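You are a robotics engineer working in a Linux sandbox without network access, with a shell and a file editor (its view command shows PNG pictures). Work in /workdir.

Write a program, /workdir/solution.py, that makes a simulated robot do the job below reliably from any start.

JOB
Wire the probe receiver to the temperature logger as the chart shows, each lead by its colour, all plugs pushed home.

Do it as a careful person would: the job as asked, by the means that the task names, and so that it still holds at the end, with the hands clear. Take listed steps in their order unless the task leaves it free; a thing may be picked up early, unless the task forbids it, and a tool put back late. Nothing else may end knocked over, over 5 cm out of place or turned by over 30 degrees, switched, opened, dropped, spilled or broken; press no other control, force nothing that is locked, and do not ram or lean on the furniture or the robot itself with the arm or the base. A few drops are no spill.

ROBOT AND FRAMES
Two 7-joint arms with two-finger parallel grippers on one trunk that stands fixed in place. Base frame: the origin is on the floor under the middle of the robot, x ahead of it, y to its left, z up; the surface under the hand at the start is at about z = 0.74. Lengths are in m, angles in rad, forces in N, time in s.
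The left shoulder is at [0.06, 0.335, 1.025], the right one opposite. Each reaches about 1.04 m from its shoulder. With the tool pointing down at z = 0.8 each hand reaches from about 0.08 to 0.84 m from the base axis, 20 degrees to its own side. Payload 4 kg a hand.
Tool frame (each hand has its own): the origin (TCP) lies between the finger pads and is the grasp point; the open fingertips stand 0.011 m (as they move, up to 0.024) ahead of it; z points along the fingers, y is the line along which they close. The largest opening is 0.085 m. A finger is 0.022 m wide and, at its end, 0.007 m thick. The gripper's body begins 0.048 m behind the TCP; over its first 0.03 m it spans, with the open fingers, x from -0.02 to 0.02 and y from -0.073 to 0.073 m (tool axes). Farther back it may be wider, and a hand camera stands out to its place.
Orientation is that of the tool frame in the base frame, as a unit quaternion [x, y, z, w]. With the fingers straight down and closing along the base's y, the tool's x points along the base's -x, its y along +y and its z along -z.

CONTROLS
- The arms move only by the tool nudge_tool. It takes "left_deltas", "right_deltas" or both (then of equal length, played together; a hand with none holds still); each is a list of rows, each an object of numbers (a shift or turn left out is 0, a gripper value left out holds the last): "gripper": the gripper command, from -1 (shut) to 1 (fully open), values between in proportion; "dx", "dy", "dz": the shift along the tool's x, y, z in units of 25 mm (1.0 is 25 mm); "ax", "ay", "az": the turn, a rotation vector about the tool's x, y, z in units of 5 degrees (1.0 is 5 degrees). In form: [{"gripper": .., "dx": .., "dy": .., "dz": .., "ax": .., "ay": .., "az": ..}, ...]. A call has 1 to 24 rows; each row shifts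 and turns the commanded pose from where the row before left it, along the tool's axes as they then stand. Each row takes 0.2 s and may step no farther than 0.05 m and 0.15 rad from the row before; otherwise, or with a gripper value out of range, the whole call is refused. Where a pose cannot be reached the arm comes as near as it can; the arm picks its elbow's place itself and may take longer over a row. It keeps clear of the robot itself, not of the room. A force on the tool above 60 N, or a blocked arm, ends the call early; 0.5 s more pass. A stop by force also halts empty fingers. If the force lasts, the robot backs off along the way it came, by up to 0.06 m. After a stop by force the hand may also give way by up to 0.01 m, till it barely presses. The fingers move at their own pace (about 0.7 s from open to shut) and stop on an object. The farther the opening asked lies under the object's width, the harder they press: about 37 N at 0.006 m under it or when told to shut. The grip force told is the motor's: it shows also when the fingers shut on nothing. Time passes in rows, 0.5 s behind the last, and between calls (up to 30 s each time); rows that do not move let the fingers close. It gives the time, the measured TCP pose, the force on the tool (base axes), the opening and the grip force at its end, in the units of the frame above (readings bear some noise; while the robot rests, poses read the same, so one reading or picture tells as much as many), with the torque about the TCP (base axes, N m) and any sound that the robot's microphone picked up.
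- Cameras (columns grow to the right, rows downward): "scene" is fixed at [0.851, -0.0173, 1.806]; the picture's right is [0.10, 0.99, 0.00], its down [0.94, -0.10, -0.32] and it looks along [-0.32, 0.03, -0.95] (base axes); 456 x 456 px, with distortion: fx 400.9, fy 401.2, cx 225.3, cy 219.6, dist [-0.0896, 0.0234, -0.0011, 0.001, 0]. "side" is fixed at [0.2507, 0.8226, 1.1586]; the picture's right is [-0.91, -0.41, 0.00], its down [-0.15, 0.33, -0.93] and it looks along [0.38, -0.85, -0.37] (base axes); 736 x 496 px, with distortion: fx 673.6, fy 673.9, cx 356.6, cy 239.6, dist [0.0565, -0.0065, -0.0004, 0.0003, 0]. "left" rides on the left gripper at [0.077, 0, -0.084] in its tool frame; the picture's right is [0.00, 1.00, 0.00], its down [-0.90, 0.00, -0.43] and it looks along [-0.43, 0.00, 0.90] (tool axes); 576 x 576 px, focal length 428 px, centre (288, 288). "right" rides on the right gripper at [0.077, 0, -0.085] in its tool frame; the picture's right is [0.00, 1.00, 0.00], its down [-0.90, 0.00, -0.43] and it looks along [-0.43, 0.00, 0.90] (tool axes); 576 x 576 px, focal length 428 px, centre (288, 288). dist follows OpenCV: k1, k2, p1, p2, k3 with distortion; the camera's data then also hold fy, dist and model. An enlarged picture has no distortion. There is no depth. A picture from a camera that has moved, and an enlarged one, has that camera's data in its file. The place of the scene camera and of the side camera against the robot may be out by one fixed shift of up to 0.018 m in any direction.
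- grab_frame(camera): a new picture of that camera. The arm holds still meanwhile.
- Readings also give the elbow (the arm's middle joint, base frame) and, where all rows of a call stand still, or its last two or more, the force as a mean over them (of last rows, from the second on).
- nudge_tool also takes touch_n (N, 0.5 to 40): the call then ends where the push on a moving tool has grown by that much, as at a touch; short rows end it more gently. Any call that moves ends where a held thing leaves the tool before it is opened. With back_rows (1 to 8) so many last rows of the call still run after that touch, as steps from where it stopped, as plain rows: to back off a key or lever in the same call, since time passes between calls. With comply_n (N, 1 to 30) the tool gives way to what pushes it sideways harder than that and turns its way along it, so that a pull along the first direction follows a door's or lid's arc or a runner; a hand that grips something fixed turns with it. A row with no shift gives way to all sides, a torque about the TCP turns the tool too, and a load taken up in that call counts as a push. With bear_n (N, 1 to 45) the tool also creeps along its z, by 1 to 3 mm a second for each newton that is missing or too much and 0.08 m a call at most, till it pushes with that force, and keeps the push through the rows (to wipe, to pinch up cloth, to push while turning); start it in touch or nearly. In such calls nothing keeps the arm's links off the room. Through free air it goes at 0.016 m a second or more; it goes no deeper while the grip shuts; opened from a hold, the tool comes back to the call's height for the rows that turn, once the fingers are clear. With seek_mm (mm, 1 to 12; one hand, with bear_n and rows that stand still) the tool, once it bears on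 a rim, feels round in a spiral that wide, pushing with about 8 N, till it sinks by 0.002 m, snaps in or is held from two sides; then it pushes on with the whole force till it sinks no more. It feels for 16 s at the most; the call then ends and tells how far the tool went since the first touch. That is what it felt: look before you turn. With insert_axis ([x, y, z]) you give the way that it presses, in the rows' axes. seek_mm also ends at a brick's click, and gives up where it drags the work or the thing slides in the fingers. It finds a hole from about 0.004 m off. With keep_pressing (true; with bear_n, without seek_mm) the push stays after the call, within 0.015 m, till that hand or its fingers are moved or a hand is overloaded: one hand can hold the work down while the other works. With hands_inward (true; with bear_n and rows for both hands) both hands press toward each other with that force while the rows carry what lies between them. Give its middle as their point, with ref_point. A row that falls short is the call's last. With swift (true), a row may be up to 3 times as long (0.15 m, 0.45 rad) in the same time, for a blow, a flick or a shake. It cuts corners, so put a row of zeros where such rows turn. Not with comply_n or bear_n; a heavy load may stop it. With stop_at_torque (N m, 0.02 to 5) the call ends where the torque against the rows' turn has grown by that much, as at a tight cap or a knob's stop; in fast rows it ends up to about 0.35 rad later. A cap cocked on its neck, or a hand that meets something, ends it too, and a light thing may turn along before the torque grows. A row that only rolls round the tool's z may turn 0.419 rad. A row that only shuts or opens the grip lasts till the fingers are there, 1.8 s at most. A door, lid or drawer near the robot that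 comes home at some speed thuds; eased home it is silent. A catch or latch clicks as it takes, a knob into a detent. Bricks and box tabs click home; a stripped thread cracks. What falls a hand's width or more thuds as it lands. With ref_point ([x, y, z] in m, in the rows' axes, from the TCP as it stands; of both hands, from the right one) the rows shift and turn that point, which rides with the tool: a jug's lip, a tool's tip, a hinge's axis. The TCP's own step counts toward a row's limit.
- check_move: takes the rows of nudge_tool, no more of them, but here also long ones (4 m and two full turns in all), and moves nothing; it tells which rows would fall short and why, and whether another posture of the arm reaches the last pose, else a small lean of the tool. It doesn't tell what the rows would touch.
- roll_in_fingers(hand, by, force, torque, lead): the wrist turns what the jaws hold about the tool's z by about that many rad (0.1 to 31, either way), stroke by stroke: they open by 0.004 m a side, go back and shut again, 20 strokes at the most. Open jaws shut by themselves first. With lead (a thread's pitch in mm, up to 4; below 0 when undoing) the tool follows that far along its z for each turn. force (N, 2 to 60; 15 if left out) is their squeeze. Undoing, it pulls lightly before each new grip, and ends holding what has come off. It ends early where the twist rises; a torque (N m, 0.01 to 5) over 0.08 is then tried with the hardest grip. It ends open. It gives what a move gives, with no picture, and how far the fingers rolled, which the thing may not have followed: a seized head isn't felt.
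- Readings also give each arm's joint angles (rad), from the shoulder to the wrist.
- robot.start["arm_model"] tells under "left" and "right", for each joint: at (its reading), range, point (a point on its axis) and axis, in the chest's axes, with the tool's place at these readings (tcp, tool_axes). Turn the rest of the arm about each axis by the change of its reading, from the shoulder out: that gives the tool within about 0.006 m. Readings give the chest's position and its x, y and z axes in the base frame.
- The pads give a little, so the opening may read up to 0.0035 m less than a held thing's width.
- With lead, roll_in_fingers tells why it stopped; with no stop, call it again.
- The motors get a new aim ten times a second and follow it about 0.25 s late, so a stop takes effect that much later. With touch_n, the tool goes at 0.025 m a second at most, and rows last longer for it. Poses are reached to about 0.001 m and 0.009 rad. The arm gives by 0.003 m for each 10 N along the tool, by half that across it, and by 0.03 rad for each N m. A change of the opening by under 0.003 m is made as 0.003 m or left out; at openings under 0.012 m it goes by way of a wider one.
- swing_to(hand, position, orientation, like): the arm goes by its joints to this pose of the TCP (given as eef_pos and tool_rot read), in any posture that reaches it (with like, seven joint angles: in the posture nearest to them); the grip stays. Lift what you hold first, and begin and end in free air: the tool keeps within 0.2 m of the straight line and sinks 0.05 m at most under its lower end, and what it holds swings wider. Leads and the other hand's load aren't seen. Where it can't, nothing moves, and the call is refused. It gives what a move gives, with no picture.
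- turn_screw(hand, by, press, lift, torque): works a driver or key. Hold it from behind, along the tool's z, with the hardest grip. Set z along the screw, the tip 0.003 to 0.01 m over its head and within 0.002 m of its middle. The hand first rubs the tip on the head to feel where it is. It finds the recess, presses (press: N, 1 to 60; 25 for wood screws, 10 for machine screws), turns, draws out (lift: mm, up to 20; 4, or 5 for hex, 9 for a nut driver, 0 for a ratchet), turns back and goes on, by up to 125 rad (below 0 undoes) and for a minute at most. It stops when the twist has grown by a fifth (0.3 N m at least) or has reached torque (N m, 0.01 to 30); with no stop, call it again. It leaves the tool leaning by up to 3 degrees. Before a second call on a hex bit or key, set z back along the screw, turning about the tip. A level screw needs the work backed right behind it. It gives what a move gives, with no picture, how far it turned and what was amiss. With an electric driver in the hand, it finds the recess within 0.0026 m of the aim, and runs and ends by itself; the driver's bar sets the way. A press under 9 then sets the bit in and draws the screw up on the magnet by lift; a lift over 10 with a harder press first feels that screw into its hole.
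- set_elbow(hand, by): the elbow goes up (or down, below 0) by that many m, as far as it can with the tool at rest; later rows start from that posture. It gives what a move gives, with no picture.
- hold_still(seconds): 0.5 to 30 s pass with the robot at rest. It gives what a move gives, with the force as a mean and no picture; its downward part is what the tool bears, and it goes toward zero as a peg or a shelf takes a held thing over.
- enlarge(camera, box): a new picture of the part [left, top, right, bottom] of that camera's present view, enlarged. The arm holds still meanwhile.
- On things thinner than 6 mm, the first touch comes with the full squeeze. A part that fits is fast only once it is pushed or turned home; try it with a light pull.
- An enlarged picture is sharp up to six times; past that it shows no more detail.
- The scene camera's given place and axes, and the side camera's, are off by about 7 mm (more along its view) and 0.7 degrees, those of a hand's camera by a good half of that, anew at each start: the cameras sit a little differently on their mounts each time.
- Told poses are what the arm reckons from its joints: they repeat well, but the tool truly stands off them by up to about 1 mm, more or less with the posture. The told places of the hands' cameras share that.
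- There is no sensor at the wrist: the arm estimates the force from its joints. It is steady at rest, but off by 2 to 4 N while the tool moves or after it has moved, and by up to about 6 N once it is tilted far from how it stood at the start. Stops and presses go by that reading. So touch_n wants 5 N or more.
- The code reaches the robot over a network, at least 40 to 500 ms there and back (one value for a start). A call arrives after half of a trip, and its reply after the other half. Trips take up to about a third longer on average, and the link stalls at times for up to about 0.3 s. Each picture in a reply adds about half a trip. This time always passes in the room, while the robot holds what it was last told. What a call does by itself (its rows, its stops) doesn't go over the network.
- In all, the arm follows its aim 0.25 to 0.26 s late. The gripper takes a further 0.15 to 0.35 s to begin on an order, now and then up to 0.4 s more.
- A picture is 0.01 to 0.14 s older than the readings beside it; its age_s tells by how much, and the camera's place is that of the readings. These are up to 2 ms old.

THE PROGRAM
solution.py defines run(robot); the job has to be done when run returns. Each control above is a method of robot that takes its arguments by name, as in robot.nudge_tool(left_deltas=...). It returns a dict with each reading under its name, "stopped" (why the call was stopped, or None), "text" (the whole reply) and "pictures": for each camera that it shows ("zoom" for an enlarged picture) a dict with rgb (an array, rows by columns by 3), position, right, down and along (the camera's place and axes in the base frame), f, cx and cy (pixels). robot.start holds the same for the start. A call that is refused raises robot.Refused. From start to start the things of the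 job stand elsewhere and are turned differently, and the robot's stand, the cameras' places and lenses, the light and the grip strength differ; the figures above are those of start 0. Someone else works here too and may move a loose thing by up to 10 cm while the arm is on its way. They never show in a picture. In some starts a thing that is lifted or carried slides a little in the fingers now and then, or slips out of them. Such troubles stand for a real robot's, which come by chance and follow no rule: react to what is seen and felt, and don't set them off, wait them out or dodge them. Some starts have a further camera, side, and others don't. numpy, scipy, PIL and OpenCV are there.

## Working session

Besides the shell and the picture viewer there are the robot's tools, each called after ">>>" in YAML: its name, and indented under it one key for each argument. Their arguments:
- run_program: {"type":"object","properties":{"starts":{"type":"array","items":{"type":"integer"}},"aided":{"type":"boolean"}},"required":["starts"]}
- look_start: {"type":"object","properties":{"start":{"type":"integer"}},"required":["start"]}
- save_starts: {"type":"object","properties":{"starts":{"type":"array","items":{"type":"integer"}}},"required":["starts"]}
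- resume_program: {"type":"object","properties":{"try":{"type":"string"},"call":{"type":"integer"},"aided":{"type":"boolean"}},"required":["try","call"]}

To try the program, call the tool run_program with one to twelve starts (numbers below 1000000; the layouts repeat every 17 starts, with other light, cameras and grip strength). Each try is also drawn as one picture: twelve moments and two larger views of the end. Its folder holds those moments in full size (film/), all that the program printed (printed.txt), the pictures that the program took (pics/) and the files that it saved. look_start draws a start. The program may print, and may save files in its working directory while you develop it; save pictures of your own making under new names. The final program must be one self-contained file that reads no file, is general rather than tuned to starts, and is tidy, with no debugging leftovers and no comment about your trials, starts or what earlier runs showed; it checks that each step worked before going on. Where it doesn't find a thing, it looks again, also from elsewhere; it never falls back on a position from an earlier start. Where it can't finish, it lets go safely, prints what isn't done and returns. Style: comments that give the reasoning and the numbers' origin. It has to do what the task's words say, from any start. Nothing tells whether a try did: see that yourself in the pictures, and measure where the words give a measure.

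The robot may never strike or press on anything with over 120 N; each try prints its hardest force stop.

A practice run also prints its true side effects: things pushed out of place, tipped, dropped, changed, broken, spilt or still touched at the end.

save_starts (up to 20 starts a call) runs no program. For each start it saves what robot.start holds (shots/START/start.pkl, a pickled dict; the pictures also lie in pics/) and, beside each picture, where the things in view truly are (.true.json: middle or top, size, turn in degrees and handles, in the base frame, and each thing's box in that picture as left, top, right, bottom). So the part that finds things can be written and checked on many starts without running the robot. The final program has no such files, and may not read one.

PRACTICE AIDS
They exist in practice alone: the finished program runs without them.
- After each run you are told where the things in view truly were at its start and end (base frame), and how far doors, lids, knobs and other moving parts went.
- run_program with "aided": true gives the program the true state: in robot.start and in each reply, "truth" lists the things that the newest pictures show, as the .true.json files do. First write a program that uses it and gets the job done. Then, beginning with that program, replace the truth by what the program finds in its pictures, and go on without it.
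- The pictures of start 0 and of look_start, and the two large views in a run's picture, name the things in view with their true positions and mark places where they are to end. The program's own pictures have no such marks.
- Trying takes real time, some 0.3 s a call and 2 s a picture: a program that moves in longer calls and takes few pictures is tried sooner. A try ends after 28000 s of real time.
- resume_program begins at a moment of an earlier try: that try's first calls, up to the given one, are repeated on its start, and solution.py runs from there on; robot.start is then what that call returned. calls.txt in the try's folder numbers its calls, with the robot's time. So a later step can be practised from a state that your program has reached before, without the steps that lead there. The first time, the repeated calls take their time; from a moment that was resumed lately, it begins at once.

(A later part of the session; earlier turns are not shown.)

>>> run_program:
  starts: [0,1,3,7]

```text
start 0: the program ran to its end; ended at 506 s after 163 calls; force stops 0; side effects: yellow lead a is still touched; yellow lead b is still touched; yellow lead is still touched; picture: runs/017_start0/film.png
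truly, at the start (base frame, m): red lead middle [0.619, -0.327, 0.742]; red plug middle [0.77, -0.341, 0.747], turned -95.0 degrees; red plug middle [0.468, -0.314, 0.747], turned -95.0 degrees; orange lead middle [0.575, 0.19, 0.742]; orange plug middle [0.726, 0.196, 0.747], turned -88.0 degrees; orange plug middle [0.423, 0.183, 0.747], turned -88.0 degrees; purple lead middle [0.725, 0.249, 0.743]; purple plug middle [0.87, 0.205, 0.747], turned -108.0 degrees; purple plug middle [0.576, 0.286, 0.747], turned -102.0 degrees; blue lead middle [0.629, -0.275, 0.742]; blue plug middle [0.778, -0.302, 0.747], turned -100.0 degrees; blue plug middle [0.479, -0.248, 0.747], turned -100.0 degrees; white lead middle [0.585, 0.363, 0.742]; white plug middle [0.728, 0.413, 0.747], turned -71.0 degrees; white plug middle [0.443, 0.312, 0.747], turned -71.0 degrees; yellow lead middle [0.619, 0.237, 0.743]
truly, at the end (base frame, m): red lead middle [0.619, -0.327, 0.742]; red plug middle [0.77, -0.341, 0.747], turned -95.0 degrees; red plug middle [0.468, -0.314, 0.747], turned -95.0 degrees; orange lead middle [0.575, 0.19, 0.742]; orange plug middle [0.726, 0.196, 0.747], turned -88.0 degrees; orange plug middle [0.423, 0.183, 0.747], turned -88.0 degrees; purple lead middle [0.643, 0.2, 0.745]; purple plug middle [0.787, 0.211, 0.747], turned -75.0 degrees; purple plug middle [0.56, 0.279, 0.747], turned -158.0 degrees; blue lead middle [0.629, -0.275, 0.742]; blue plug middle [0.778, -0.302, 0.747], turned -100.0 degrees; blue plug middle [0.479, -0.248, 0.747], turned -100.0 degrees; white lead middle [0.585, 0.363, 0.742]; white plug middle [0.728, 0.413, 0.747], turned -71.0 degrees; white plug middle [0.443, 0.312, 0.747], turned -71.0 degrees; yellow lead middle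 [0.614, -0.132, 0.871]
EXIT no snap

start 1: the program ran to its end; ended at 382 s after 100 calls; force stops 0; side effects: green lead a is still touched; green lead b is still touched; picture: runs/017_start1/film.png
truly, at the start (base frame, m): red lead middle [0.549, -0.399, 0.742]; red plug middle [0.69, -0.345, 0.747], turned -69.0 degrees; red plug middle [0.407, -0.454, 0.747], turned -69.0 degrees; orange lead middle [0.552, 0.213, 0.743]; orange plug middle [0.703, 0.211, 0.747], turned -92.0 degrees; orange plug middle [0.401, 0.214, 0.747], turned -91.0 degrees; purple lead middle [0.733, 0.251, 0.749]; purple plug middle [0.884, 0.247, 0.747], turned -92.0 degrees; purple plug middle [0.581, 0.257, 0.747], turned -92.0 degrees; blue lead middle [0.538, -0.236, 0.743]; blue plug middle [0.686, -0.271, 0.747], turned -105.0 degrees; blue plug middle [0.39, -0.202, 0.747], turned -103.0 degrees; white lead middle [0.75, 0.363, 0.742]; white plug middle [0.897, 0.328, 0.747], turned -103.0 degrees; white plug middle [0.602, 0.397, 0.747], turned -103.0 degrees; yellow lead middle [0.662, 0.254, 0.743]
truly, at the end (base frame, m): red lead middle [0.549, -0.399, 0.742]; red plug middle [0.69, -0.345, 0.747], turned -69.0 degrees; red plug middle [0.407, -0.454, 0.747], turned -69.0 degrees; orange lead middle [0.552, 0.213, 0.743]; orange plug middle [0.703, 0.211, 0.747], turned -92.0 degrees; orange plug middle [0.401, 0.214, 0.747], turned -91.0 degrees; purple lead middle [0.733, 0.251, 0.749]; purple plug middle [0.884, 0.247, 0.747], turned -92.0 degrees; purple plug middle [0.581, 0.257, 0.747], turned -92.0 degrees; blue lead middle [0.539, -0.251, 0.742]; blue plug middle [0.687, -0.296, 0.747], turned -110.0 degrees; blue plug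 middle [0.391, -0.204, 0.747], turned -110.0 degrees; white lead middle [0.75, 0.363, 0.742]; white plug middle [0.897, 0.328, 0.747], turned -103.0 degrees; white plug middle [0.602, 0.397, 0.747], turned -103.0 degrees; yellow lead middle [0.662, 0.254, 0.743]
EXIT no snap

start 3: the program ran to its end; ended at 616 s after 174 calls; force stops 0; side effects: yellow lead a is still touched; yellow lead b is still touched; yellow lead is still touched; picture: runs/017_start3/film.png
truly, at the start (base frame, m): red lead middle [0.721, -0.292, 0.743]; red plug middle [0.872, -0.288, 0.747], turned -90.0 degrees; red plug middle [0.57, -0.296, 0.747], turned -89.0 degrees; orange lead middle [0.633, 0.155, 0.743]; orange plug middle [0.78, 0.173, 0.747], turned -78.0 degrees; orange plug middle [0.484, 0.112, 0.747], turned -78.0 degrees; purple lead middle [0.778, 0.349, 0.742]; purple plug middle [0.926, 0.392, 0.747], turned -77.0 degrees; purple plug middle [0.631, 0.323, 0.747], turned -77.0 degrees; blue lead middle [0.596, -0.2, 0.742]; blue plug middle [0.746, -0.223, 0.747], turned -99.0 degrees; blue plug middle [0.446, -0.176, 0.747], turned -99.0 degrees; white lead middle [0.654, 0.377, 0.742]; white plug middle [0.805, 0.389, 0.747], turned -86.0 degrees; white plug middle [0.503, 0.365, 0.747], turned -86.0 degrees; yellow lead middle [0.591, 0.3, 0.742]
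truly, at the end (base frame, m): red lead middle [0.426, -0.225, 0.742]; red plug middle [0.362, -0.304, 0.747], turned 171.0 degrees; red plug middle [0.563, -0.262, 0.747], turned 54.0 degrees; orange lead middle [0.633, 0.155, 0.743]; orange plug middle [0.78, 0.173, 0.747], turned -78.0 degrees; orange plug middle [0.484, 0.112, 0.747], turned -78.0 degrees; purple lead middle [0.778, 0.349, 0.742]; purple plug middle [0.926, 0.392, 0.747], turned -77.0 degrees; purple plug middle [0.631, 0.323, 0.747], turned -77.0 degrees; blue lead middle [0.533, -0.194, 0.743]; blue plug middle [0.686, -0.217, 0.747], turned -103.0 degrees; blue plug middle [0.38, -0.178, 0.747], turned -97.0 degrees; white lead middle [0.654, 0.377, 0.742]; white plug middle [0.805, 0.389, 0.747], turned -86.0 degrees; white plug middle [0.503, 0.365, 0.747], turned -86.0 degrees; yellow lead middle [0.663, -0.093, 0.857]
EXIT no snap

start 7: the program ran to its end; ended at 346 s after 98 calls; force stops 0; side effects: green lead a is still touched; green lead b is still touched; picture: runs/017_start7/film.png
truly, at the start (base frame, m): red lead middle [0.55, -0.287, 0.743]; red plug middle [0.702, -0.279, 0.747], turned -89.0 degrees; red plug middle [0.398, -0.298, 0.747], turned -86.0 degrees; orange lead middle [0.645, 0.198, 0.743]; orange plug middle [0.797, 0.189, 0.747], turned -93.0 degrees; orange plug middle [0.494, 0.206, 0.747], turned -93.0 degrees; purple lead middle [0.565, 0.333, 0.743]; purple plug middle [0.715, 0.323, 0.747], turned -94.0 degrees; purple plug middle [0.414, 0.342, 0.747], turned -93.0 degrees; blue lead middle [0.668, -0.304, 0.743]; blue plug middle [0.82, -0.297, 0.747], turned -88.0 degrees; blue plug middle [0.516, -0.31, 0.747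], turned -89.0 degrees; white lead middle [0.621, 0.355, 0.743]; white plug middle [0.763, 0.407, 0.747], turned -70.0 degrees; white plug middle [0.479, 0.301, 0.747], turned -69.0 degrees; yellow lead middle [0.755, 0.203, 0.743]
truly, at the end (base frame, m): red lead middle [0.55, -0.287, 0.743]; red plug middle [0.702, -0.279, 0.747], turned -89.0 degrees; red plug middle [0.398, -0.298, 0.747], turned -86.0 degrees; orange lead middle [0.645, 0.198, 0.743]; orange plug middle [0.797, 0.189, 0.747], turned -93.0 degrees; orange plug middle [0.494, 0.206, 0.747], turned -93.0 degrees; purple lead middle [0.565, 0.333, 0.743]; purple plug middle [0.715, 0.323, 0.747], turned -94.0 degrees; purple plug middle [0.414, 0.342, 0.747], turned -93.0 degrees; blue lead middle [0.668, -0.304, 0.743]; blue plug middle [0.82, -0.297, 0.747], turned -88.0 degrees; blue plug middle [0.516, -0.31, 0.747], turned -89.0 degrees; white lead middle [0.621, 0.355, 0.743]; white plug middle [0.763, 0.407, 0.747], turned -70.0 degrees; white plug middle [0.479, 0.301, 0.747], turned -69.0 degrees; yellow lead middle [0.755, 0.203, 0.743]
EXIT no snap
```

```bash
cd /workdir; for s in 0 1 3 7; do echo "#### $s"; grep  "^SEAT\|^HELD\|^====\|TROUBLE" runs/017_start$s/trace.txt | cut -c1-150 | tail -n +4| head -26; done; grep -A1 -B3 "^SEAT" runs/017_start1/trace.txt | cut -c1-330 | head -24
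```

```text
#### 0
HELD left in tool [ 4.5 -1.  15.9] tip [21.2 -1.  38.5] angle 36.5 clear 3.7 score 0.96 width 0.014 True
HELD right in tool [ 3.8  0.2 18.5] tip [21.2  0.4 40.5] angle 38.4 clear 5.2 score 0.97 width 0.014 True
SEAT left 10 tip [-0.8 -1.6 -9. ] turned [-2.2 -1.7  0.2] False 147.1 36.3
SEAT left 18 tip [-1.2 -1.8 -9.3] turned [-0.5 -1.6 -0.6] False 155.3 36.7
SEAT left 28 tip [-1.9 -2.3 -9.5] turned [-0.1 -0.1 -1.2] False 163.4 36.9
SEAT left 45 tip [ -4.2  -4.  -16.7] turned [-2.1  1.6 -1.3] True 173.2 36.5
SEAT right 10 tip [ -0.3  -0.  -11.7] turned [ 0.2  0.8 -1.5] False 191.9 37.1
SEAT right 18 tip [  2.    0.6 -12.5] turned [ 2.1 -6.3 -0.5] False 198.8 36.6
SEAT right 28 tip [  2.6   0.6 -14.4] turned [-0.8 -1.2 -0.1] True 204.1 36.4
===== yellow 212.0
HELD right in tool [ 3.6  0.1 17.1] tip [20.2  0.  39.6] angle 36.6 clear 4.0 score 0.95 width 0.014 True
HELD left in tool [ 3.3 -0.4 17. ] tip [20.9 -0.5 38.7] angle 39.0 clear 3.7 score 0.92 width 0.014 True
HELD left in tool [ 3.8 -1.  17.9] tip [20.6 -1.1 40.2] angle 37.0 clear 4.8 score 0.92 width 0.014 True
HELD right in tool [ 3.4  0.3 21.2] tip [25.1  0.1 38.9] angle 50.8 clear 6.4 score 0.85 width 0.014 True
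SEAT left 10 tip [-4.  -1.1 -9.7] turned [-0.1 -0.4  0.2] False 307.4 36.7
SEAT left 18 tip [ -4.   -1.3 -14.4] turned [-0.8  0.5 -1.3] True 314.3 36.6
SEAT right 10 tip [-0.3  0.1 -7.7] turned [1.1 0.5 0. ] False 330.0 36.7
SEAT right 18 tip [ 1.5  0.1 -9.8] turned [-1.1 -0.2 -0.1] False 347.1 36.8
SEAT right 28 tip [  2.3   0.7 -10. ] turned [ 3.2 -4.   4.4] False 363.9 36.7
SEAT right 45 tip [  0.5  -0.3 -10.5] turned [-0.2  2.   0.9] False 380.7 37.0
HELD right in tool [ 6.3  0.4 14.6] tip [34.2  0.3 12.4] angle 94.4 clear 10.0 score 0.82 width 0.014 False
SEAT right 10 tip [-17.7   2.5  29.1] turned [ 0.7 -7.2  0.9] False 398.8 36.9
SEAT right 18 tip [-18.    2.2  22.9] turned [-0.5  3.2  1.9] False 416.1 36.7
SEAT right 28 tip [-17.5   9.   20.3] turned [ 0.1  1.3 -2.9] False 433.3 36.5
SEAT right 45 tip [-18.4  17.1  -3.7] turned [-1.2 10.7  1.5] False 449.0 36.7
HELD right in tool [-0.6  0.3 17.4] tip [25.7  0.2 27.1] angle 69.7 clear 0.8 score 0.94 width 0.014 False
#### 1
HELD left in tool [ 3.5  0.1 16.6] tip [20.5  0.2 38.8] angle 37.5 clear 3.5 score 0.93 width 0.014 True
HELD right in tool [ 2.7  0.3 17.9] tip [20.1  0.4 39.8] angle 38.4 clear 4.1 score 0.94 width 0.014 True
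SEAT left 10 tip [-1.  -0.1 -8.9] turned [-1.8 -1.3 -0.6] False 153.3 40.7
SEAT left 18 tip [-0.8  0.1 -8.9] turned [-1.1 -1.7  0.4] False 160.8 40.9
SEAT left 28 tip [-4.9 -0.6 -9.1] turned [-0.6 -0.5 -1.1] False 178.1 40.7
SEAT left 45 tip [ -5.9  -4.8 -16.3] turned [-6.   3.  -3.2] True 186.7 40.6
SEAT right 10 tip [-0.   0.6 -9.6] turned [ 0.  -0.2 -2.2] False 205.4 40.6
SEAT right 18 tip [-0.6  0.4 -9.8] turned [ 0.6 -0.3  2. ] False 222.6 41.2
SEAT right 28 tip [ -0.6   0.  -10.1] turned [-3.2  1.  -4.7] False 239.4 40.7
SEAT right 45 tip [ -1.4  -0.1 -10.2] turned [1.4 0.2 4.8] False 256.4 40.4
HELD right in tool [ 1.7  0.2 18.9] tip [20.5  0.3 39.7] angle 42.1 clear 4.0 score 0.95 width 0.014 True
SEAT right 10 tip [-6.8 -0.1 -7.6] turned [-0.3 -1.  -2.7] False 273.2 41.1
SEAT right 18 tip [-6.8 -0.1 -7.9] turned [ 0.7 -0.5 -0.3] False 281.0 40.8
SEAT right 28 tip [-6.3 -0.4 -8.6] turned [ 0.6  0.  -3.1] False 298.2 40.2
SEAT right 45 tip [-6.  -0.6 -8.9] turned [-1.  -0.8 -4.5] False 315.1 40.8
HELD right in tool [ 1.6 -0.2 20.6] tip [26.1  0.2 34. ] angle 61.3 clear 4.1 score 0.74 width 0.014 False
SEAT right 10 tip [-1.4 -8.3 -2.5] turned [ 0.  -1.6 -4.3] False 336.3 41.1
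SEAT right 18 tip [-12.2  -6.4  -2.7] turned [-1.1  0.6 -5. ] False 348.9 40.8
SEAT right 28 tip [-15.9  -0.5  -5.4] turned [ 5.9 -2.9  4.5] False 362.7 40.5
SEAT right 45 tip [-20.3  -1.6  -5.7] turned [-0.6 -0.7 -0.7] False 379.8 40.7
HELD right in tool [ 1.8 -0.6 17.6] tip [18.6 -0.5 40. ] angle 37.0 clear 3.4 score 0.96 width 0.014 True
#### 3
HELD left in tool [ 5.  -0.8 17.9] tip [22.1 -0.8 40.1] angle 37.5 clear 5.5 score 0.91 width 0.014 True
HELD right in tool [ 2.6 -0.8 18.3] tip [20.  -0.6 40.3] angle 38.2 clear 4.3 score 0.96 width 0.014 True
SEAT left 10 tip [ -1.6  -1.1 -11. ] turned [-0.9 -1.2 -0.6] False 157.2 25.6
SEAT left 18 tip [ -2.3  -1.  -11.6] turned [-0.6 -1.9 -0.3] False 165.2 26.1
SEAT left 28 tip [ -3.   -1.3 -11.8] turned [-0.5 -0.5 -0.3] False 172.6 25.9
SEAT left 45 tip [ -3.9  -2.  -15.6] turned [-0.1  0.9 -1.8] True 182.0 25.8
SEAT right 10 tip [ 0.9 -1.1 -7.8] turned [-0.1 -1.5 -2.7] False 200.8 25.9
SEAT right 18 tip [-0.5 -2.7 -8.4] turned [ 0.5  0.7 -2. ] False 217.9 25.9
SEAT right 28 tip [-1.1 -3.6 -9. ] turned [-1.1 -0.5 -5.1] False 234.8 25.1
SEAT right 45 tip [-6.4 -4.4 -9.8] turned [ 0.5 -1.4  3.9] False 251.6 25.7
HELD right in tool [ 1.  -0.6 20.7] tip [18.1 -0.  42.9] angle 37.7 clear 5.3 score 0.70 width 0.014 True
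SEAT right 10 tip [ -0.7  -2.2 -10.8] turned [ 1.6 -1.5 -4.6] False 273.3 25.8
SEAT right 18 tip [ -5.5  -5.1 -11.6] turned [0.3 0.3 1. ] False 290.2 25.5
SEAT right 28 tip [ -9.7  -7.1 -12.2] turned [ 0.  -0.1 -1.8] False 307.1 25.5
SEAT right 45 tip [-10.   -7.5 -15.7] turned [-2.  -0.7  0. ] True 315.4 25.9
===== yellow 324.8
HELD right in tool [ 4.  -0.9 17.5] tip [21.3 -0.6 39.5] angle 38.2 clear 4.5 score 0.91 width 0.0144 True
HELD left in tool [ 1.5 -1.1 18.1] tip [18.9 -1.2 40. ] angle 38.4 clear 3.5 score 0.88 width 0.014 True
HELD left in tool [ 2.2 -1.5 18.4] tip [19.7 -1.6 40.3] angle 38.7 clear 4.1 score 0.79 width 0.014 True
HELD right in tool [ 3.4 -1.5 17.3] tip [20.8 -1.4 39.2] angle 38.4 clear 4.0 score 0.86 width 0.014 True
SEAT left 10 tip [-4.6 -0.4 -9.5] turned [-1.8 -0.4 -0.4] False 426.9 25.9
SEAT left 18 tip [ -4.2  -0.3 -10.2] turned [-1.2 -1.8 -1. ] False 434.4 25.1
SEAT left 28 tip [ -4.   -0.4 -10.3] turned [-0.4 -0.6 -0.7] False 441.8 26.2
SEAT left 45 tip [ -4.4  -2.6 -16.1] turned [-2.8  1.3 -2. ] True 450.5 26.0
SEAT right 10 tip [-6.8 -6.1  1. ] turned [ 0.1 -1.3 -2. ] False 467.5 25.7
SEAT right 18 tip [-13.5  -8.4  -6.9] turned [ 0.1  2.4 -0.7] False 481.4 26.1
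#### 7
HELD left in tool [ 4.3 -0.8 17.2] tip [22.3 -0.9 38.7] angle 39.8 clear 4.5 score 0.82 width 0.014 True
HELD right in tool [ 5.9 -0.4 16.8] tip [23.7 -0.3 38.5] angle 39.4 clear 5.2 score 0.96 width 0.014 True
SEAT left 10 tip [ -0.3  -0.5 -11.1] turned [-0.7  0.4 -0.5] False 147.8 40.8
SEAT left 18 tip [ -0.6  -0.6 -15. ] turned [-0.3 -0.2 -0.9] True 152.5 40.9
SEAT right 10 tip [-0.4 -0.2 -8.7] turned [-0.4 -0.4  1.2] False 171.2 40.9
SEAT right 18 tip [-0.6 -0.4 -9.1] turned [1.2 0.1 0.1] False 188.1 40.4
SEAT right 28 tip [-1.7 -1.1 -9.7] turned [-1.6 -1.7 -4.3] False 205.0 41.5
SEAT right 45 tip [-3.9 -1.7 -9.7] turned [-2.9  3.3 -5.3] False 221.8 40.7
HELD right in tool [ 3.8 -0.4 19.3] tip [22.5 -0.1 40.1] angle 41.9 clear 5.7 score 0.88 width 0.014 True
SEAT right 10 tip [ 1.4 -0.3 -7.7] turned [ 0.2 -0.9  0.2] False 233.3 41.4
SEAT right 18 tip [ 1.6 -0.2 -8.8] turned [ 1.1 -0.1 -0.4] False 250.6 40.8
SEAT right 28 tip [-0.  -1.9 -9.3] turned [-2.9 -0.5 -5. ] False 267.4 41.0
SEAT right 45 tip [-0.3 -2.2 -9.7] turned [-0.5 -0.1 -3.7] False 284.3 41.2
HELD right in tool [ 5.3 -0.2 17. ] tip [24.   0.  37.9] angle 41.9 clear 5.0 score 0.78 width 0.014 True
SEAT right 10 tip [-5.9 -2.6 -8.2] turned [ 0.1 -1.2 -1.7] False 300.9 40.7
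SEAT right 18 tip [-6.3 -2.5 -9.1] turned [ 0.9 -0.4 -0.7] False 318.2 41.2
SEAT right 28 tip [-5.7 -3.  -9.5] turned [-3.8 -2.2 -1.9] False 327.0 40.7
SEAT right 45 tip [-7.2 -3.4 -9.6] turned [ 1.4 -0.  -2.4] False 344.2 40.5
HELD right in tool [ 4.4 -0.2 16.9] tip [24.1 -0.1 36.8] angle 44.8 clear 4.3 score 0.72 width 0.014 True
   t 143.1 left [ 0.6548 -0.1602  0.828 ] [-0.1  0.8  0.4] F [-2.3, 2.1, 2.6] w 0.014 q [ 0.48  1.14  0.03  0.84 -0.75  0.99 -1.64]
   t 153.3 left [ 0.6531 -0.1598  0.8155]  F [-2.3, 2.2, 3.4] w 0.014 q [ 0.45  1.15 -0.01  0.9  -0.78  0.93 -1.56]
   NOTE 153.3 ['the left tool went since the first touch: [-0.0023, 0.0011, -0.0044]', 'stopped in row 3 (left hand): it sank and bears again, or is held from two sides; the commanded pose is now the measured one']
SEAT left 10 tip [-1.  -0.1 -8.9] turned [-1.8 -1.3 -0.6] False 153.3 40.7
   t 160.8 left [ 0.652  -0.1588  0.8153]  F [-0.4, 1.5, 0.9] w 0.014 q [ 0.44  1.13 -0.04  0.96 -0.8   0.86 -1.5 ]
   NOTE 160.8 ['the left tool went since the first touch: [-0.0009, 0.0005, -0.0003]', 'stopped in row 3 (left hand): it sank and bears again, or is held from two sides; the commanded pose is now the measured one']
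SEAT left 18 tip [-0.8  0.1 -8.9] turned [-1.1 -1.7  0.4] False 160.8 40.9
   t 178.1 left [ 0.6477 -0.159   0.815 ]  F [1.9, -2.7, 9.5] w 0.014 q [ 0.43  1.12 -0.06  0.98 -0.8   0.85 -1.46]
   NOTE 178.1 ['the left tool went since the first touch: [-0.0043, 0.0, -0.0002]']
SEAT left 28 tip [-4.9 -0.6 -9.1] turned [-0.6 -0.5 -1.1] False 178.1 40.7
   t 186.7 left [ 0.6496 -0.1588  0.8065]  F [-2.8, 2.7, 3.1] w 0.014 q [ 0.35  1.21 -0.14  0.9  -0.83  0.94 -1.37]
   NOTE 186.7 ['the left tool went since the first touch: [0.0021, 0.0003, -0.0084]', 'heard: snap', 'stopped in row 3 (left hand): it sank and bears again, or is held from two sides; the commanded pose is now the measured one']
SEAT left 45 tip [ -5.9  -4.8 -16.3] turned [-6.   3.  -3.2] True 186.7 40.6
   t 187.8 right [ 0.5521 -0.1085  0.8272] [-0.1  0.4 -0.8] F [-1.3, -0.6, 0.3] w 0.014 q [ 0.35  0.69 -0.38  2.1   1.94  0.61  0.77]
   t 205.4 right [ 0.5519 -0.1078  0.8153]  F [-3.6, -3.5, 9.7] w 0.014 q [ 0.37  0.73 -0.38  2.1   1.95  0.66  0.71]
   NOTE 205.4 ['the right tool went since the first touch: [-0.0002, 0.0003, -0.0049]']
SEAT right 10 tip [-0.   0.6 -9.6] turned [ 0.  -0.2 -2.2] False 205.4 40.6
   t 222.6 right [ 0.5512 -0.1088  0.8151]  F [-1.0, 3.1, 7.5] w 0.014 q [ 0.34  0.72 -0.39  2.12  2.03  0.65  0.67]
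   NOTE 222.6 ['the right tool went since the first touch: [-0.0005, -0.001, -0.0004]']
SEAT right 18 tip [-0.6  0.4 -9.8] turned [ 0.6 -0.3  2. ] False 222.6 41.2
   t 239.4 right [ 0.552  -0.106   0.8149]  F [-0.2, -16.1, 11.3] w 0.014 q [ 0.44  0.73 -0.35  2.04  1.78  0.68  0.83]
   NOTE 239.4 ['the right tool went since the first touch: [0.0008, 0.0029, 0.0]']
SEAT right 28 tip [ -0.6   0.  -10.1] turned [-3.2  1.  -4.7] False 239.4 40.7
   t 256.4 right [ 0.5513 -0.1079  0.8149]  F [3.6, -7.0, 8.1] w 0.014 q [ 0.37  0.72 -0.36  2.09  1.93  0.62  0.78]
```

```bash
cd /workdir && ls && wc -l src/*.py && cat build.sh && cat src/a_base.py src/b_sockets.py
```

```text
__pycache__
build.sh
dev.py
kin0.py
lib0.py
pics
runs
shots
solution.py
src
start0
t1.py
t2.py
t3.py
t4.py
t5.py
t6.py
t7.py
t8.py
v
  165 src/a_base.py
  114 src/b_sockets.py
  271 src/d_plugs.py
   84 src/e_chart.py
  122 src/m_arm.py
  361 src/n_job.py
 1117 total
#!/bin/sh
cd /workdir && cat src/*.py > solution.py && python -m py_compile solution.py
from collections import namedtuple

import cv2
import numpy as np
from scipy.linalg import block_diag
from scipy.optimize import least_squares, linear_sum_assignment
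from scipy.spatial.transform import Rotation

UP = np.array([0.0, 0.0, 1.0])
HANDS = ("left", "right")
OTHER = {"left": "right", "right": "left"}
SIDE = {"left": 1.0, "right": -1.0}

TABLE_Z = 0.74
BOX_HEIGHT = 0.041
SOCKETS = 7
PITCH = 0.038
RING_RADIUS = 0.009
CAMERA_AT = np.array([0.077, 0.0, -0.084])
CAMERA_AXES = np.array([[0, 1, 0], [-0.903, 0, -0.43], [-0.43, 0, 0.903]]).T
FOCAL = 428
WIDE_OPEN = 0.085
np.set_printoptions(precision=4, suppress=True, linewidth=220)  # DEV


def log(*a):  # DEV
    print(*a, file=open("trace.txt", "a"))  # DEV


def unit(v):
    v = np.asarray(v, float)
    return v / np.linalg.norm(v)


def heading(degrees):
    a = np.radians(degrees)
    return np.array([np.cos(a), np.sin(a), 0.0])


def azimuth(v):
    return float(np.degrees(np.arctan2(v[1], v[0])))


def wrap(degrees, about=0.0):
    return (degrees - about + 180.0) % 360.0 - 180.0 + about


def turn(rotvec):
    return Rotation.from_rotvec(rotvec).as_matrix()


def rotvec(matrix):
    return Rotation.from_matrix(matrix).as_rotvec()


def tool_axes(yaw, lean=0.0):
    """Fingers down with the camera toward `yaw`; `lean` lays the wrist over to that side."""
    side, a = heading(yaw), np.radians(lean)
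    z = -UP * np.cos(a) - side * np.sin(a)
    x = side * np.cos(a) - UP * np.sin(a)
    return np.column_stack([x, np.cross(z, x), z])


class Camera:
    """What is learnt about a hand's camera: its colour gain and its mounting error (shift, then turn)."""

    def __init__(self, picture):
        # The upper half of a hand's first picture is mostly grey table, which is scaled to 110.
        self.gain = 110 / np.maximum(np.median(picture["rgb"][:300].reshape(-1, 3), 0), 1)
        self.mount = np.zeros(6)


class View:
    """A picture, freed of its camera's colour cast, with the pinhole model that goes with it."""

    def __init__(self, picture, camera):
        self.camera = camera
        self.rgb = (picture["rgb"] * camera.gain).astype(np.float32)
        self.size = np.array(self.rgb.shape[1::-1])
        # The told centre counts from the picture's corner, OpenCV from the first pixel's middle.
        self.K = np.array([[picture["f"], 0, picture["cx"] - 0.5], [0, picture["f"], picture["cy"] - 0.5], [0, 0, 1]])
        u, _, vt = np.linalg.svd(np.column_stack([picture[k] for k in ("right", "down", "along")]))
        self.told = np.asarray(picture["position"], float), u @ vt
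        self.blurred = {}
        self.correct()

    def correct(self):
        position, axes = self.told
        self.position = position + axes @ self.camera.mount[:3]
        self.axes = axes @ turn(self.camera.mount[3:])

    def smoothed(self, step):
        """The picture smoothed for sampling every `step` pixels, and the step in colour that its grain still makes."""
        level = max(0, int(round(2 * np.log2(2 * step))))
        if level not in self.blurred:
            image = cv2.GaussianBlur(self.rgb, (0, 0), 0.5 * 2 ** (level / 2))
            coarse = image[::2 + level, ::2 + level]
            # Second differences leave smooth shading out; they are root three times as noisy as first ones.
            rough = np.linalg.norm(np.diff(coarse, 2, axis=1), axis=-1)
            self.blurred[level] = image, np.percentile(rough, 30) / 0.77 / np.sqrt(3)
        return self.blurred[level]

    def project(self, points):
        c = (np.asarray(points) - self.position) @ self.axes @ self.K.T
        return c[..., :2] / np.maximum(c[..., 2:], 1e-3)

    def ray(self, pixels):
        pixels = np.asarray(pixels, float)
        d = np.concatenate([pixels, np.ones(pixels.shape[:-1] + (1,))], -1)
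        d = d @ np.linalg.inv(self.K).T @ self.axes.T
        return d / np.linalg.norm(d, axis=-1, keepdims=True)

    def at_height(self, pixels, z):
        d = self.ray(pixels)
        return self.position + d * (z - self.position[2]) / d[..., 2:]

    def flatten(self, origin, across, down, size, image=None):
        """Resamples the plane whose pixel (column, row) lies at origin + column*across + row*down."""
        H = self.K @ self.axes.T @ np.column_stack([across, down, origin - self.position])
        flags = cv2.INTER_LINEAR | cv2.WARP_INVERSE_MAP
        flat = cv2.warpPerspective(self.rgb if image is None else image, H, size, flags=flags)
        seen = cv2.warpPerspective(np.full(self.rgb.shape[:2], 255, np.uint8), H, size, flags=flags) == 255
        columns, rows = np.arange(size[0]), np.arange(size[1])[:, None]
        return flat, seen & (H[2, 0] * columns + H[2, 1] * rows + H[2, 2] > 0)


class Plan:
    """A level rectangle seen from above, upright for the robot: x runs up, y to the left."""

    def __init__(self, low, high, z, step):
        self.origin = np.array([high[0], high[1], z])
        self.across, self.down = np.array([0, -step, 0.0]), np.array([-step, 0, 0.0])
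        self.size = int((high[1] - low[1]) / step) + 1, int((high[0] - low[0]) / step) + 1
        self.step = step

    def draw(self, view, image=None):
        return view.flatten(self.origin, self.across, self.down, self.size, image)

    def place(self, pixels):
        pixels = np.asarray(pixels, float)
        return self.origin + pixels[..., :1] * self.across + pixels[..., 1:] * self.down

    def pixel(self, points):
        d = self.origin - np.asarray(points, float)
        return np.stack([d[..., 1], d[..., 0]], -1) / self.step


def sample(image, pixels):
    """Bilinear samples of an image at an array of (column, row)."""
    flat = np.asarray(pixels, np.float32).reshape(-1, 2)
    count = len(flat)
    flat = np.concatenate([flat, np.zeros((-count % 1024, 2), np.float32)]).reshape(-1, 1024, 2)
    got = cv2.remap(image, flat, None, cv2.INTER_LINEAR, borderMode=cv2.BORDER_REPLICATE)
    return got.reshape((-1,) + image.shape[2:])[:count].reshape(np.shape(pixels)[:-1] + image.shape[2:])


def grey(rgb):
    return rgb.astype(np.float32).mean(-1)


def peaks(score, least, spacing):
    """(column, row) of the local maxima of a score map, the best first."""
    top = cv2.dilate(score, np.ones((spacing, spacing), np.uint8))
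    rows, columns = np.nonzero((score >= top) & (score > least))
    return np.column_stack([columns, rows])[np.argsort(-score[rows, columns])]


# ---------------------------------------------------------------- sockets

OUTLINE = {"receiver": np.array([[-0.035, -0.145], [0.055, 0.145]]), "logger": np.array([[-0.075, -0.145], [0.02, 0.145]])}
Ring = namedtuple("Ring", "box view pixel place")


def fit_ring(image, centre, radius, sign):
    """Fits a circle to the rim of a socket's ring; None if too little of it is there."""
    angles = np.linspace(0, 2 * np.pi, 48, endpoint=False)
    spokes = np.column_stack([np.cos(angles), np.sin(angles)])
    radii = radius * np.linspace(0.72, 1.28, 29)
    for _ in range(2):
        profile = sample(image, centre + spokes[:, None] * radii[:, None])
        step = sign * (profile[:, :-2] - profile[:, 2:])
        weight = np.maximum(step - 0.5 * step.max(1, keepdims=True), 0) + 1e-9
        rim = centre + spokes * ((weight @ radii[1:-1]) / weight.sum(1))[:, None]
        clear = step.max(1) > 0.3 * np.median(step.max(1))
        good = clear
        for limit in (0.15, 0.08, 0.05):
            if good.sum() < 30:
                return None
            a = np.column_stack([2 * rim, np.ones(len(rim))])
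            x, y, c = np.linalg.lstsq(a[good], (rim[good] ** 2).sum(1), rcond=None)[0]
            centre, found = np.array([x, y]), np.sqrt(c + x * x + y * y)
            good = clear & (abs(np.linalg.norm(rim - centre, axis=1) - found) < limit * radius)
    return (centre, found) if good.sum() >= 32 and abs(found / radius - 1) < 0.14 else None


def find_rings(view, low, high, z):
    """Free sockets in a rectangle: a grey ring, lighter than the logger and darker than the receiver."""
    plan = Plan(low, high, z, 0.0007)
    flat, seen = plan.draw(view)
    image = cv2.GaussianBlur(grey(flat), (0, 0), 0.7)
    radius = RING_RADIUS / plan.step
    half = int(1.25 * radius)
    r = np.hypot(*np.mgrid[-half:half + 1, -half:half + 1]) / radius
    inside = cv2.erode(seen.astype(np.uint8), np.ones((2 * half + 1,) * 2, np.uint8))[half:-half, half:-half]
    rings = []
    for box, sign, around in (("logger", 1, 0.3), ("receiver", -1, 1.9)):
        template = np.where(r < 0.22, 0.3, np.where(r < 1, 1.0, around)).astype(np.float32)
        score = cv2.matchTemplate(image, cv2.GaussianBlur(template, (0, 0), 1.0), cv2.TM_CCOEFF_NORMED)
        for peak in peaks(score * inside, 0.55, int(2 * radius))[:20]:
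            ring = fit_ring(image, peak + float(half), radius, sign)
            if ring is None:
                continue
            patch = cv2.getRectSubPix(image, (2 * half + 1,) * 2, tuple(ring[0]))
            face, rim = np.median(patch[(r > 0.45) & (r < 0.8)]), np.median(patch[(r > 1.1) & (r < 1.25)])
            if sign * (face - rim) > 0.15 * max(face, rim) and abs(patch[r < 0.25] / face - 1).max() > 0.07:
                place = plan.place(ring[0])
                rings.append(Ring(box, view, view.project(place), place))
    return rings


class Row:
    """A box's row of sockets, counted from the robot's left; `yaw` points across it, away from the robot."""

    def __init__(self, x, y, z, yaw):
        self.centre, self.yaw = np.array([x, y, z]), yaw
        self.ahead, self.left = heading(yaw), heading(yaw + 90)
        self.sockets = self.centre + PITCH * ((SOCKETS - 1) / 2 - np.arange(SOCKETS))[:, None] * self.left

    def nearest(self, place):
        gaps = np.linalg.norm(self.sockets[:, :2] - place[:2], axis=1)
        return int(gaps.argmin()), gaps.min()

    def local(self, place):
        """A place as (ahead, left, up) from the row's middle."""
        return np.array([self.ahead, self.left, UP]) @ (place - self.centre)

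    def clearance(self, place, box):
        """How far a place lies outside the box's outline, seen from above."""
        low, high = OUTLINE[box]
        local = self.local(place)[:2]
        return np.linalg.norm(np.maximum(np.maximum(low - local, local - high), 0))


def whole_row(rings):
    """The row through the most rings, provided that both its end sockets are among them."""
    best, most = None, SOCKETS - 2
    for a in rings:
        for b in rings:
            span = a.place - b.place
            if span[1] > 0 and abs(np.linalg.norm(span) - PITCH * (SOCKETS - 1)) < 0.4 * PITCH:
                row = Row(*(a.place + b.place) / 2, azimuth(span) - 90)
                count = len({k for k, gap in (row.nearest(ring.place) for ring in rings) if gap < 0.008})
                if count > most:
                    best, most = row, count
    return best


def adjust(rings, rows, cameras):
    """Fits the rows and the cameras' mounting errors to all sightings of the rings; gives the new rows."""
    rings = [(ring, *rows[ring.box].nearest(ring.place)) for ring in rings]
    rings = [(ring, k) for ring, k, gap in rings if gap < 0.4 * PITCH]
    views = {ring.view for ring, _ in rings}
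    count = 6 * len(cameras)

    def apply(x):
        for camera, mount in zip(cameras, x[:count].reshape(-1, 6)):
            camera.mount = mount.copy()
        for view in views:
            view.correct()
        return {box: Row(*values) for box, values in zip(rows, x[count:].reshape(-1, 4))}

    def misses(x):
        fitted = apply(x)
        pixels = [ring.view.project(fitted[ring.box].sockets[k]) - ring.pixel for ring, k in rings]
        # A ring is placed to half a pixel; a mount is off by about 4 mm and 0.4 degrees.
        return np.r_[np.ravel(pixels) / 0.5, x[:count] / np.tile([0.004] * 3 + [0.007] * 3, len(cameras))]

    first = np.concatenate([camera.mount for camera in cameras] + [[*r.centre, r.yaw] for r in rows.values()])
    return apply(least_squares(misses, first, loss="soft_l1", x_scale="jac").x)
```

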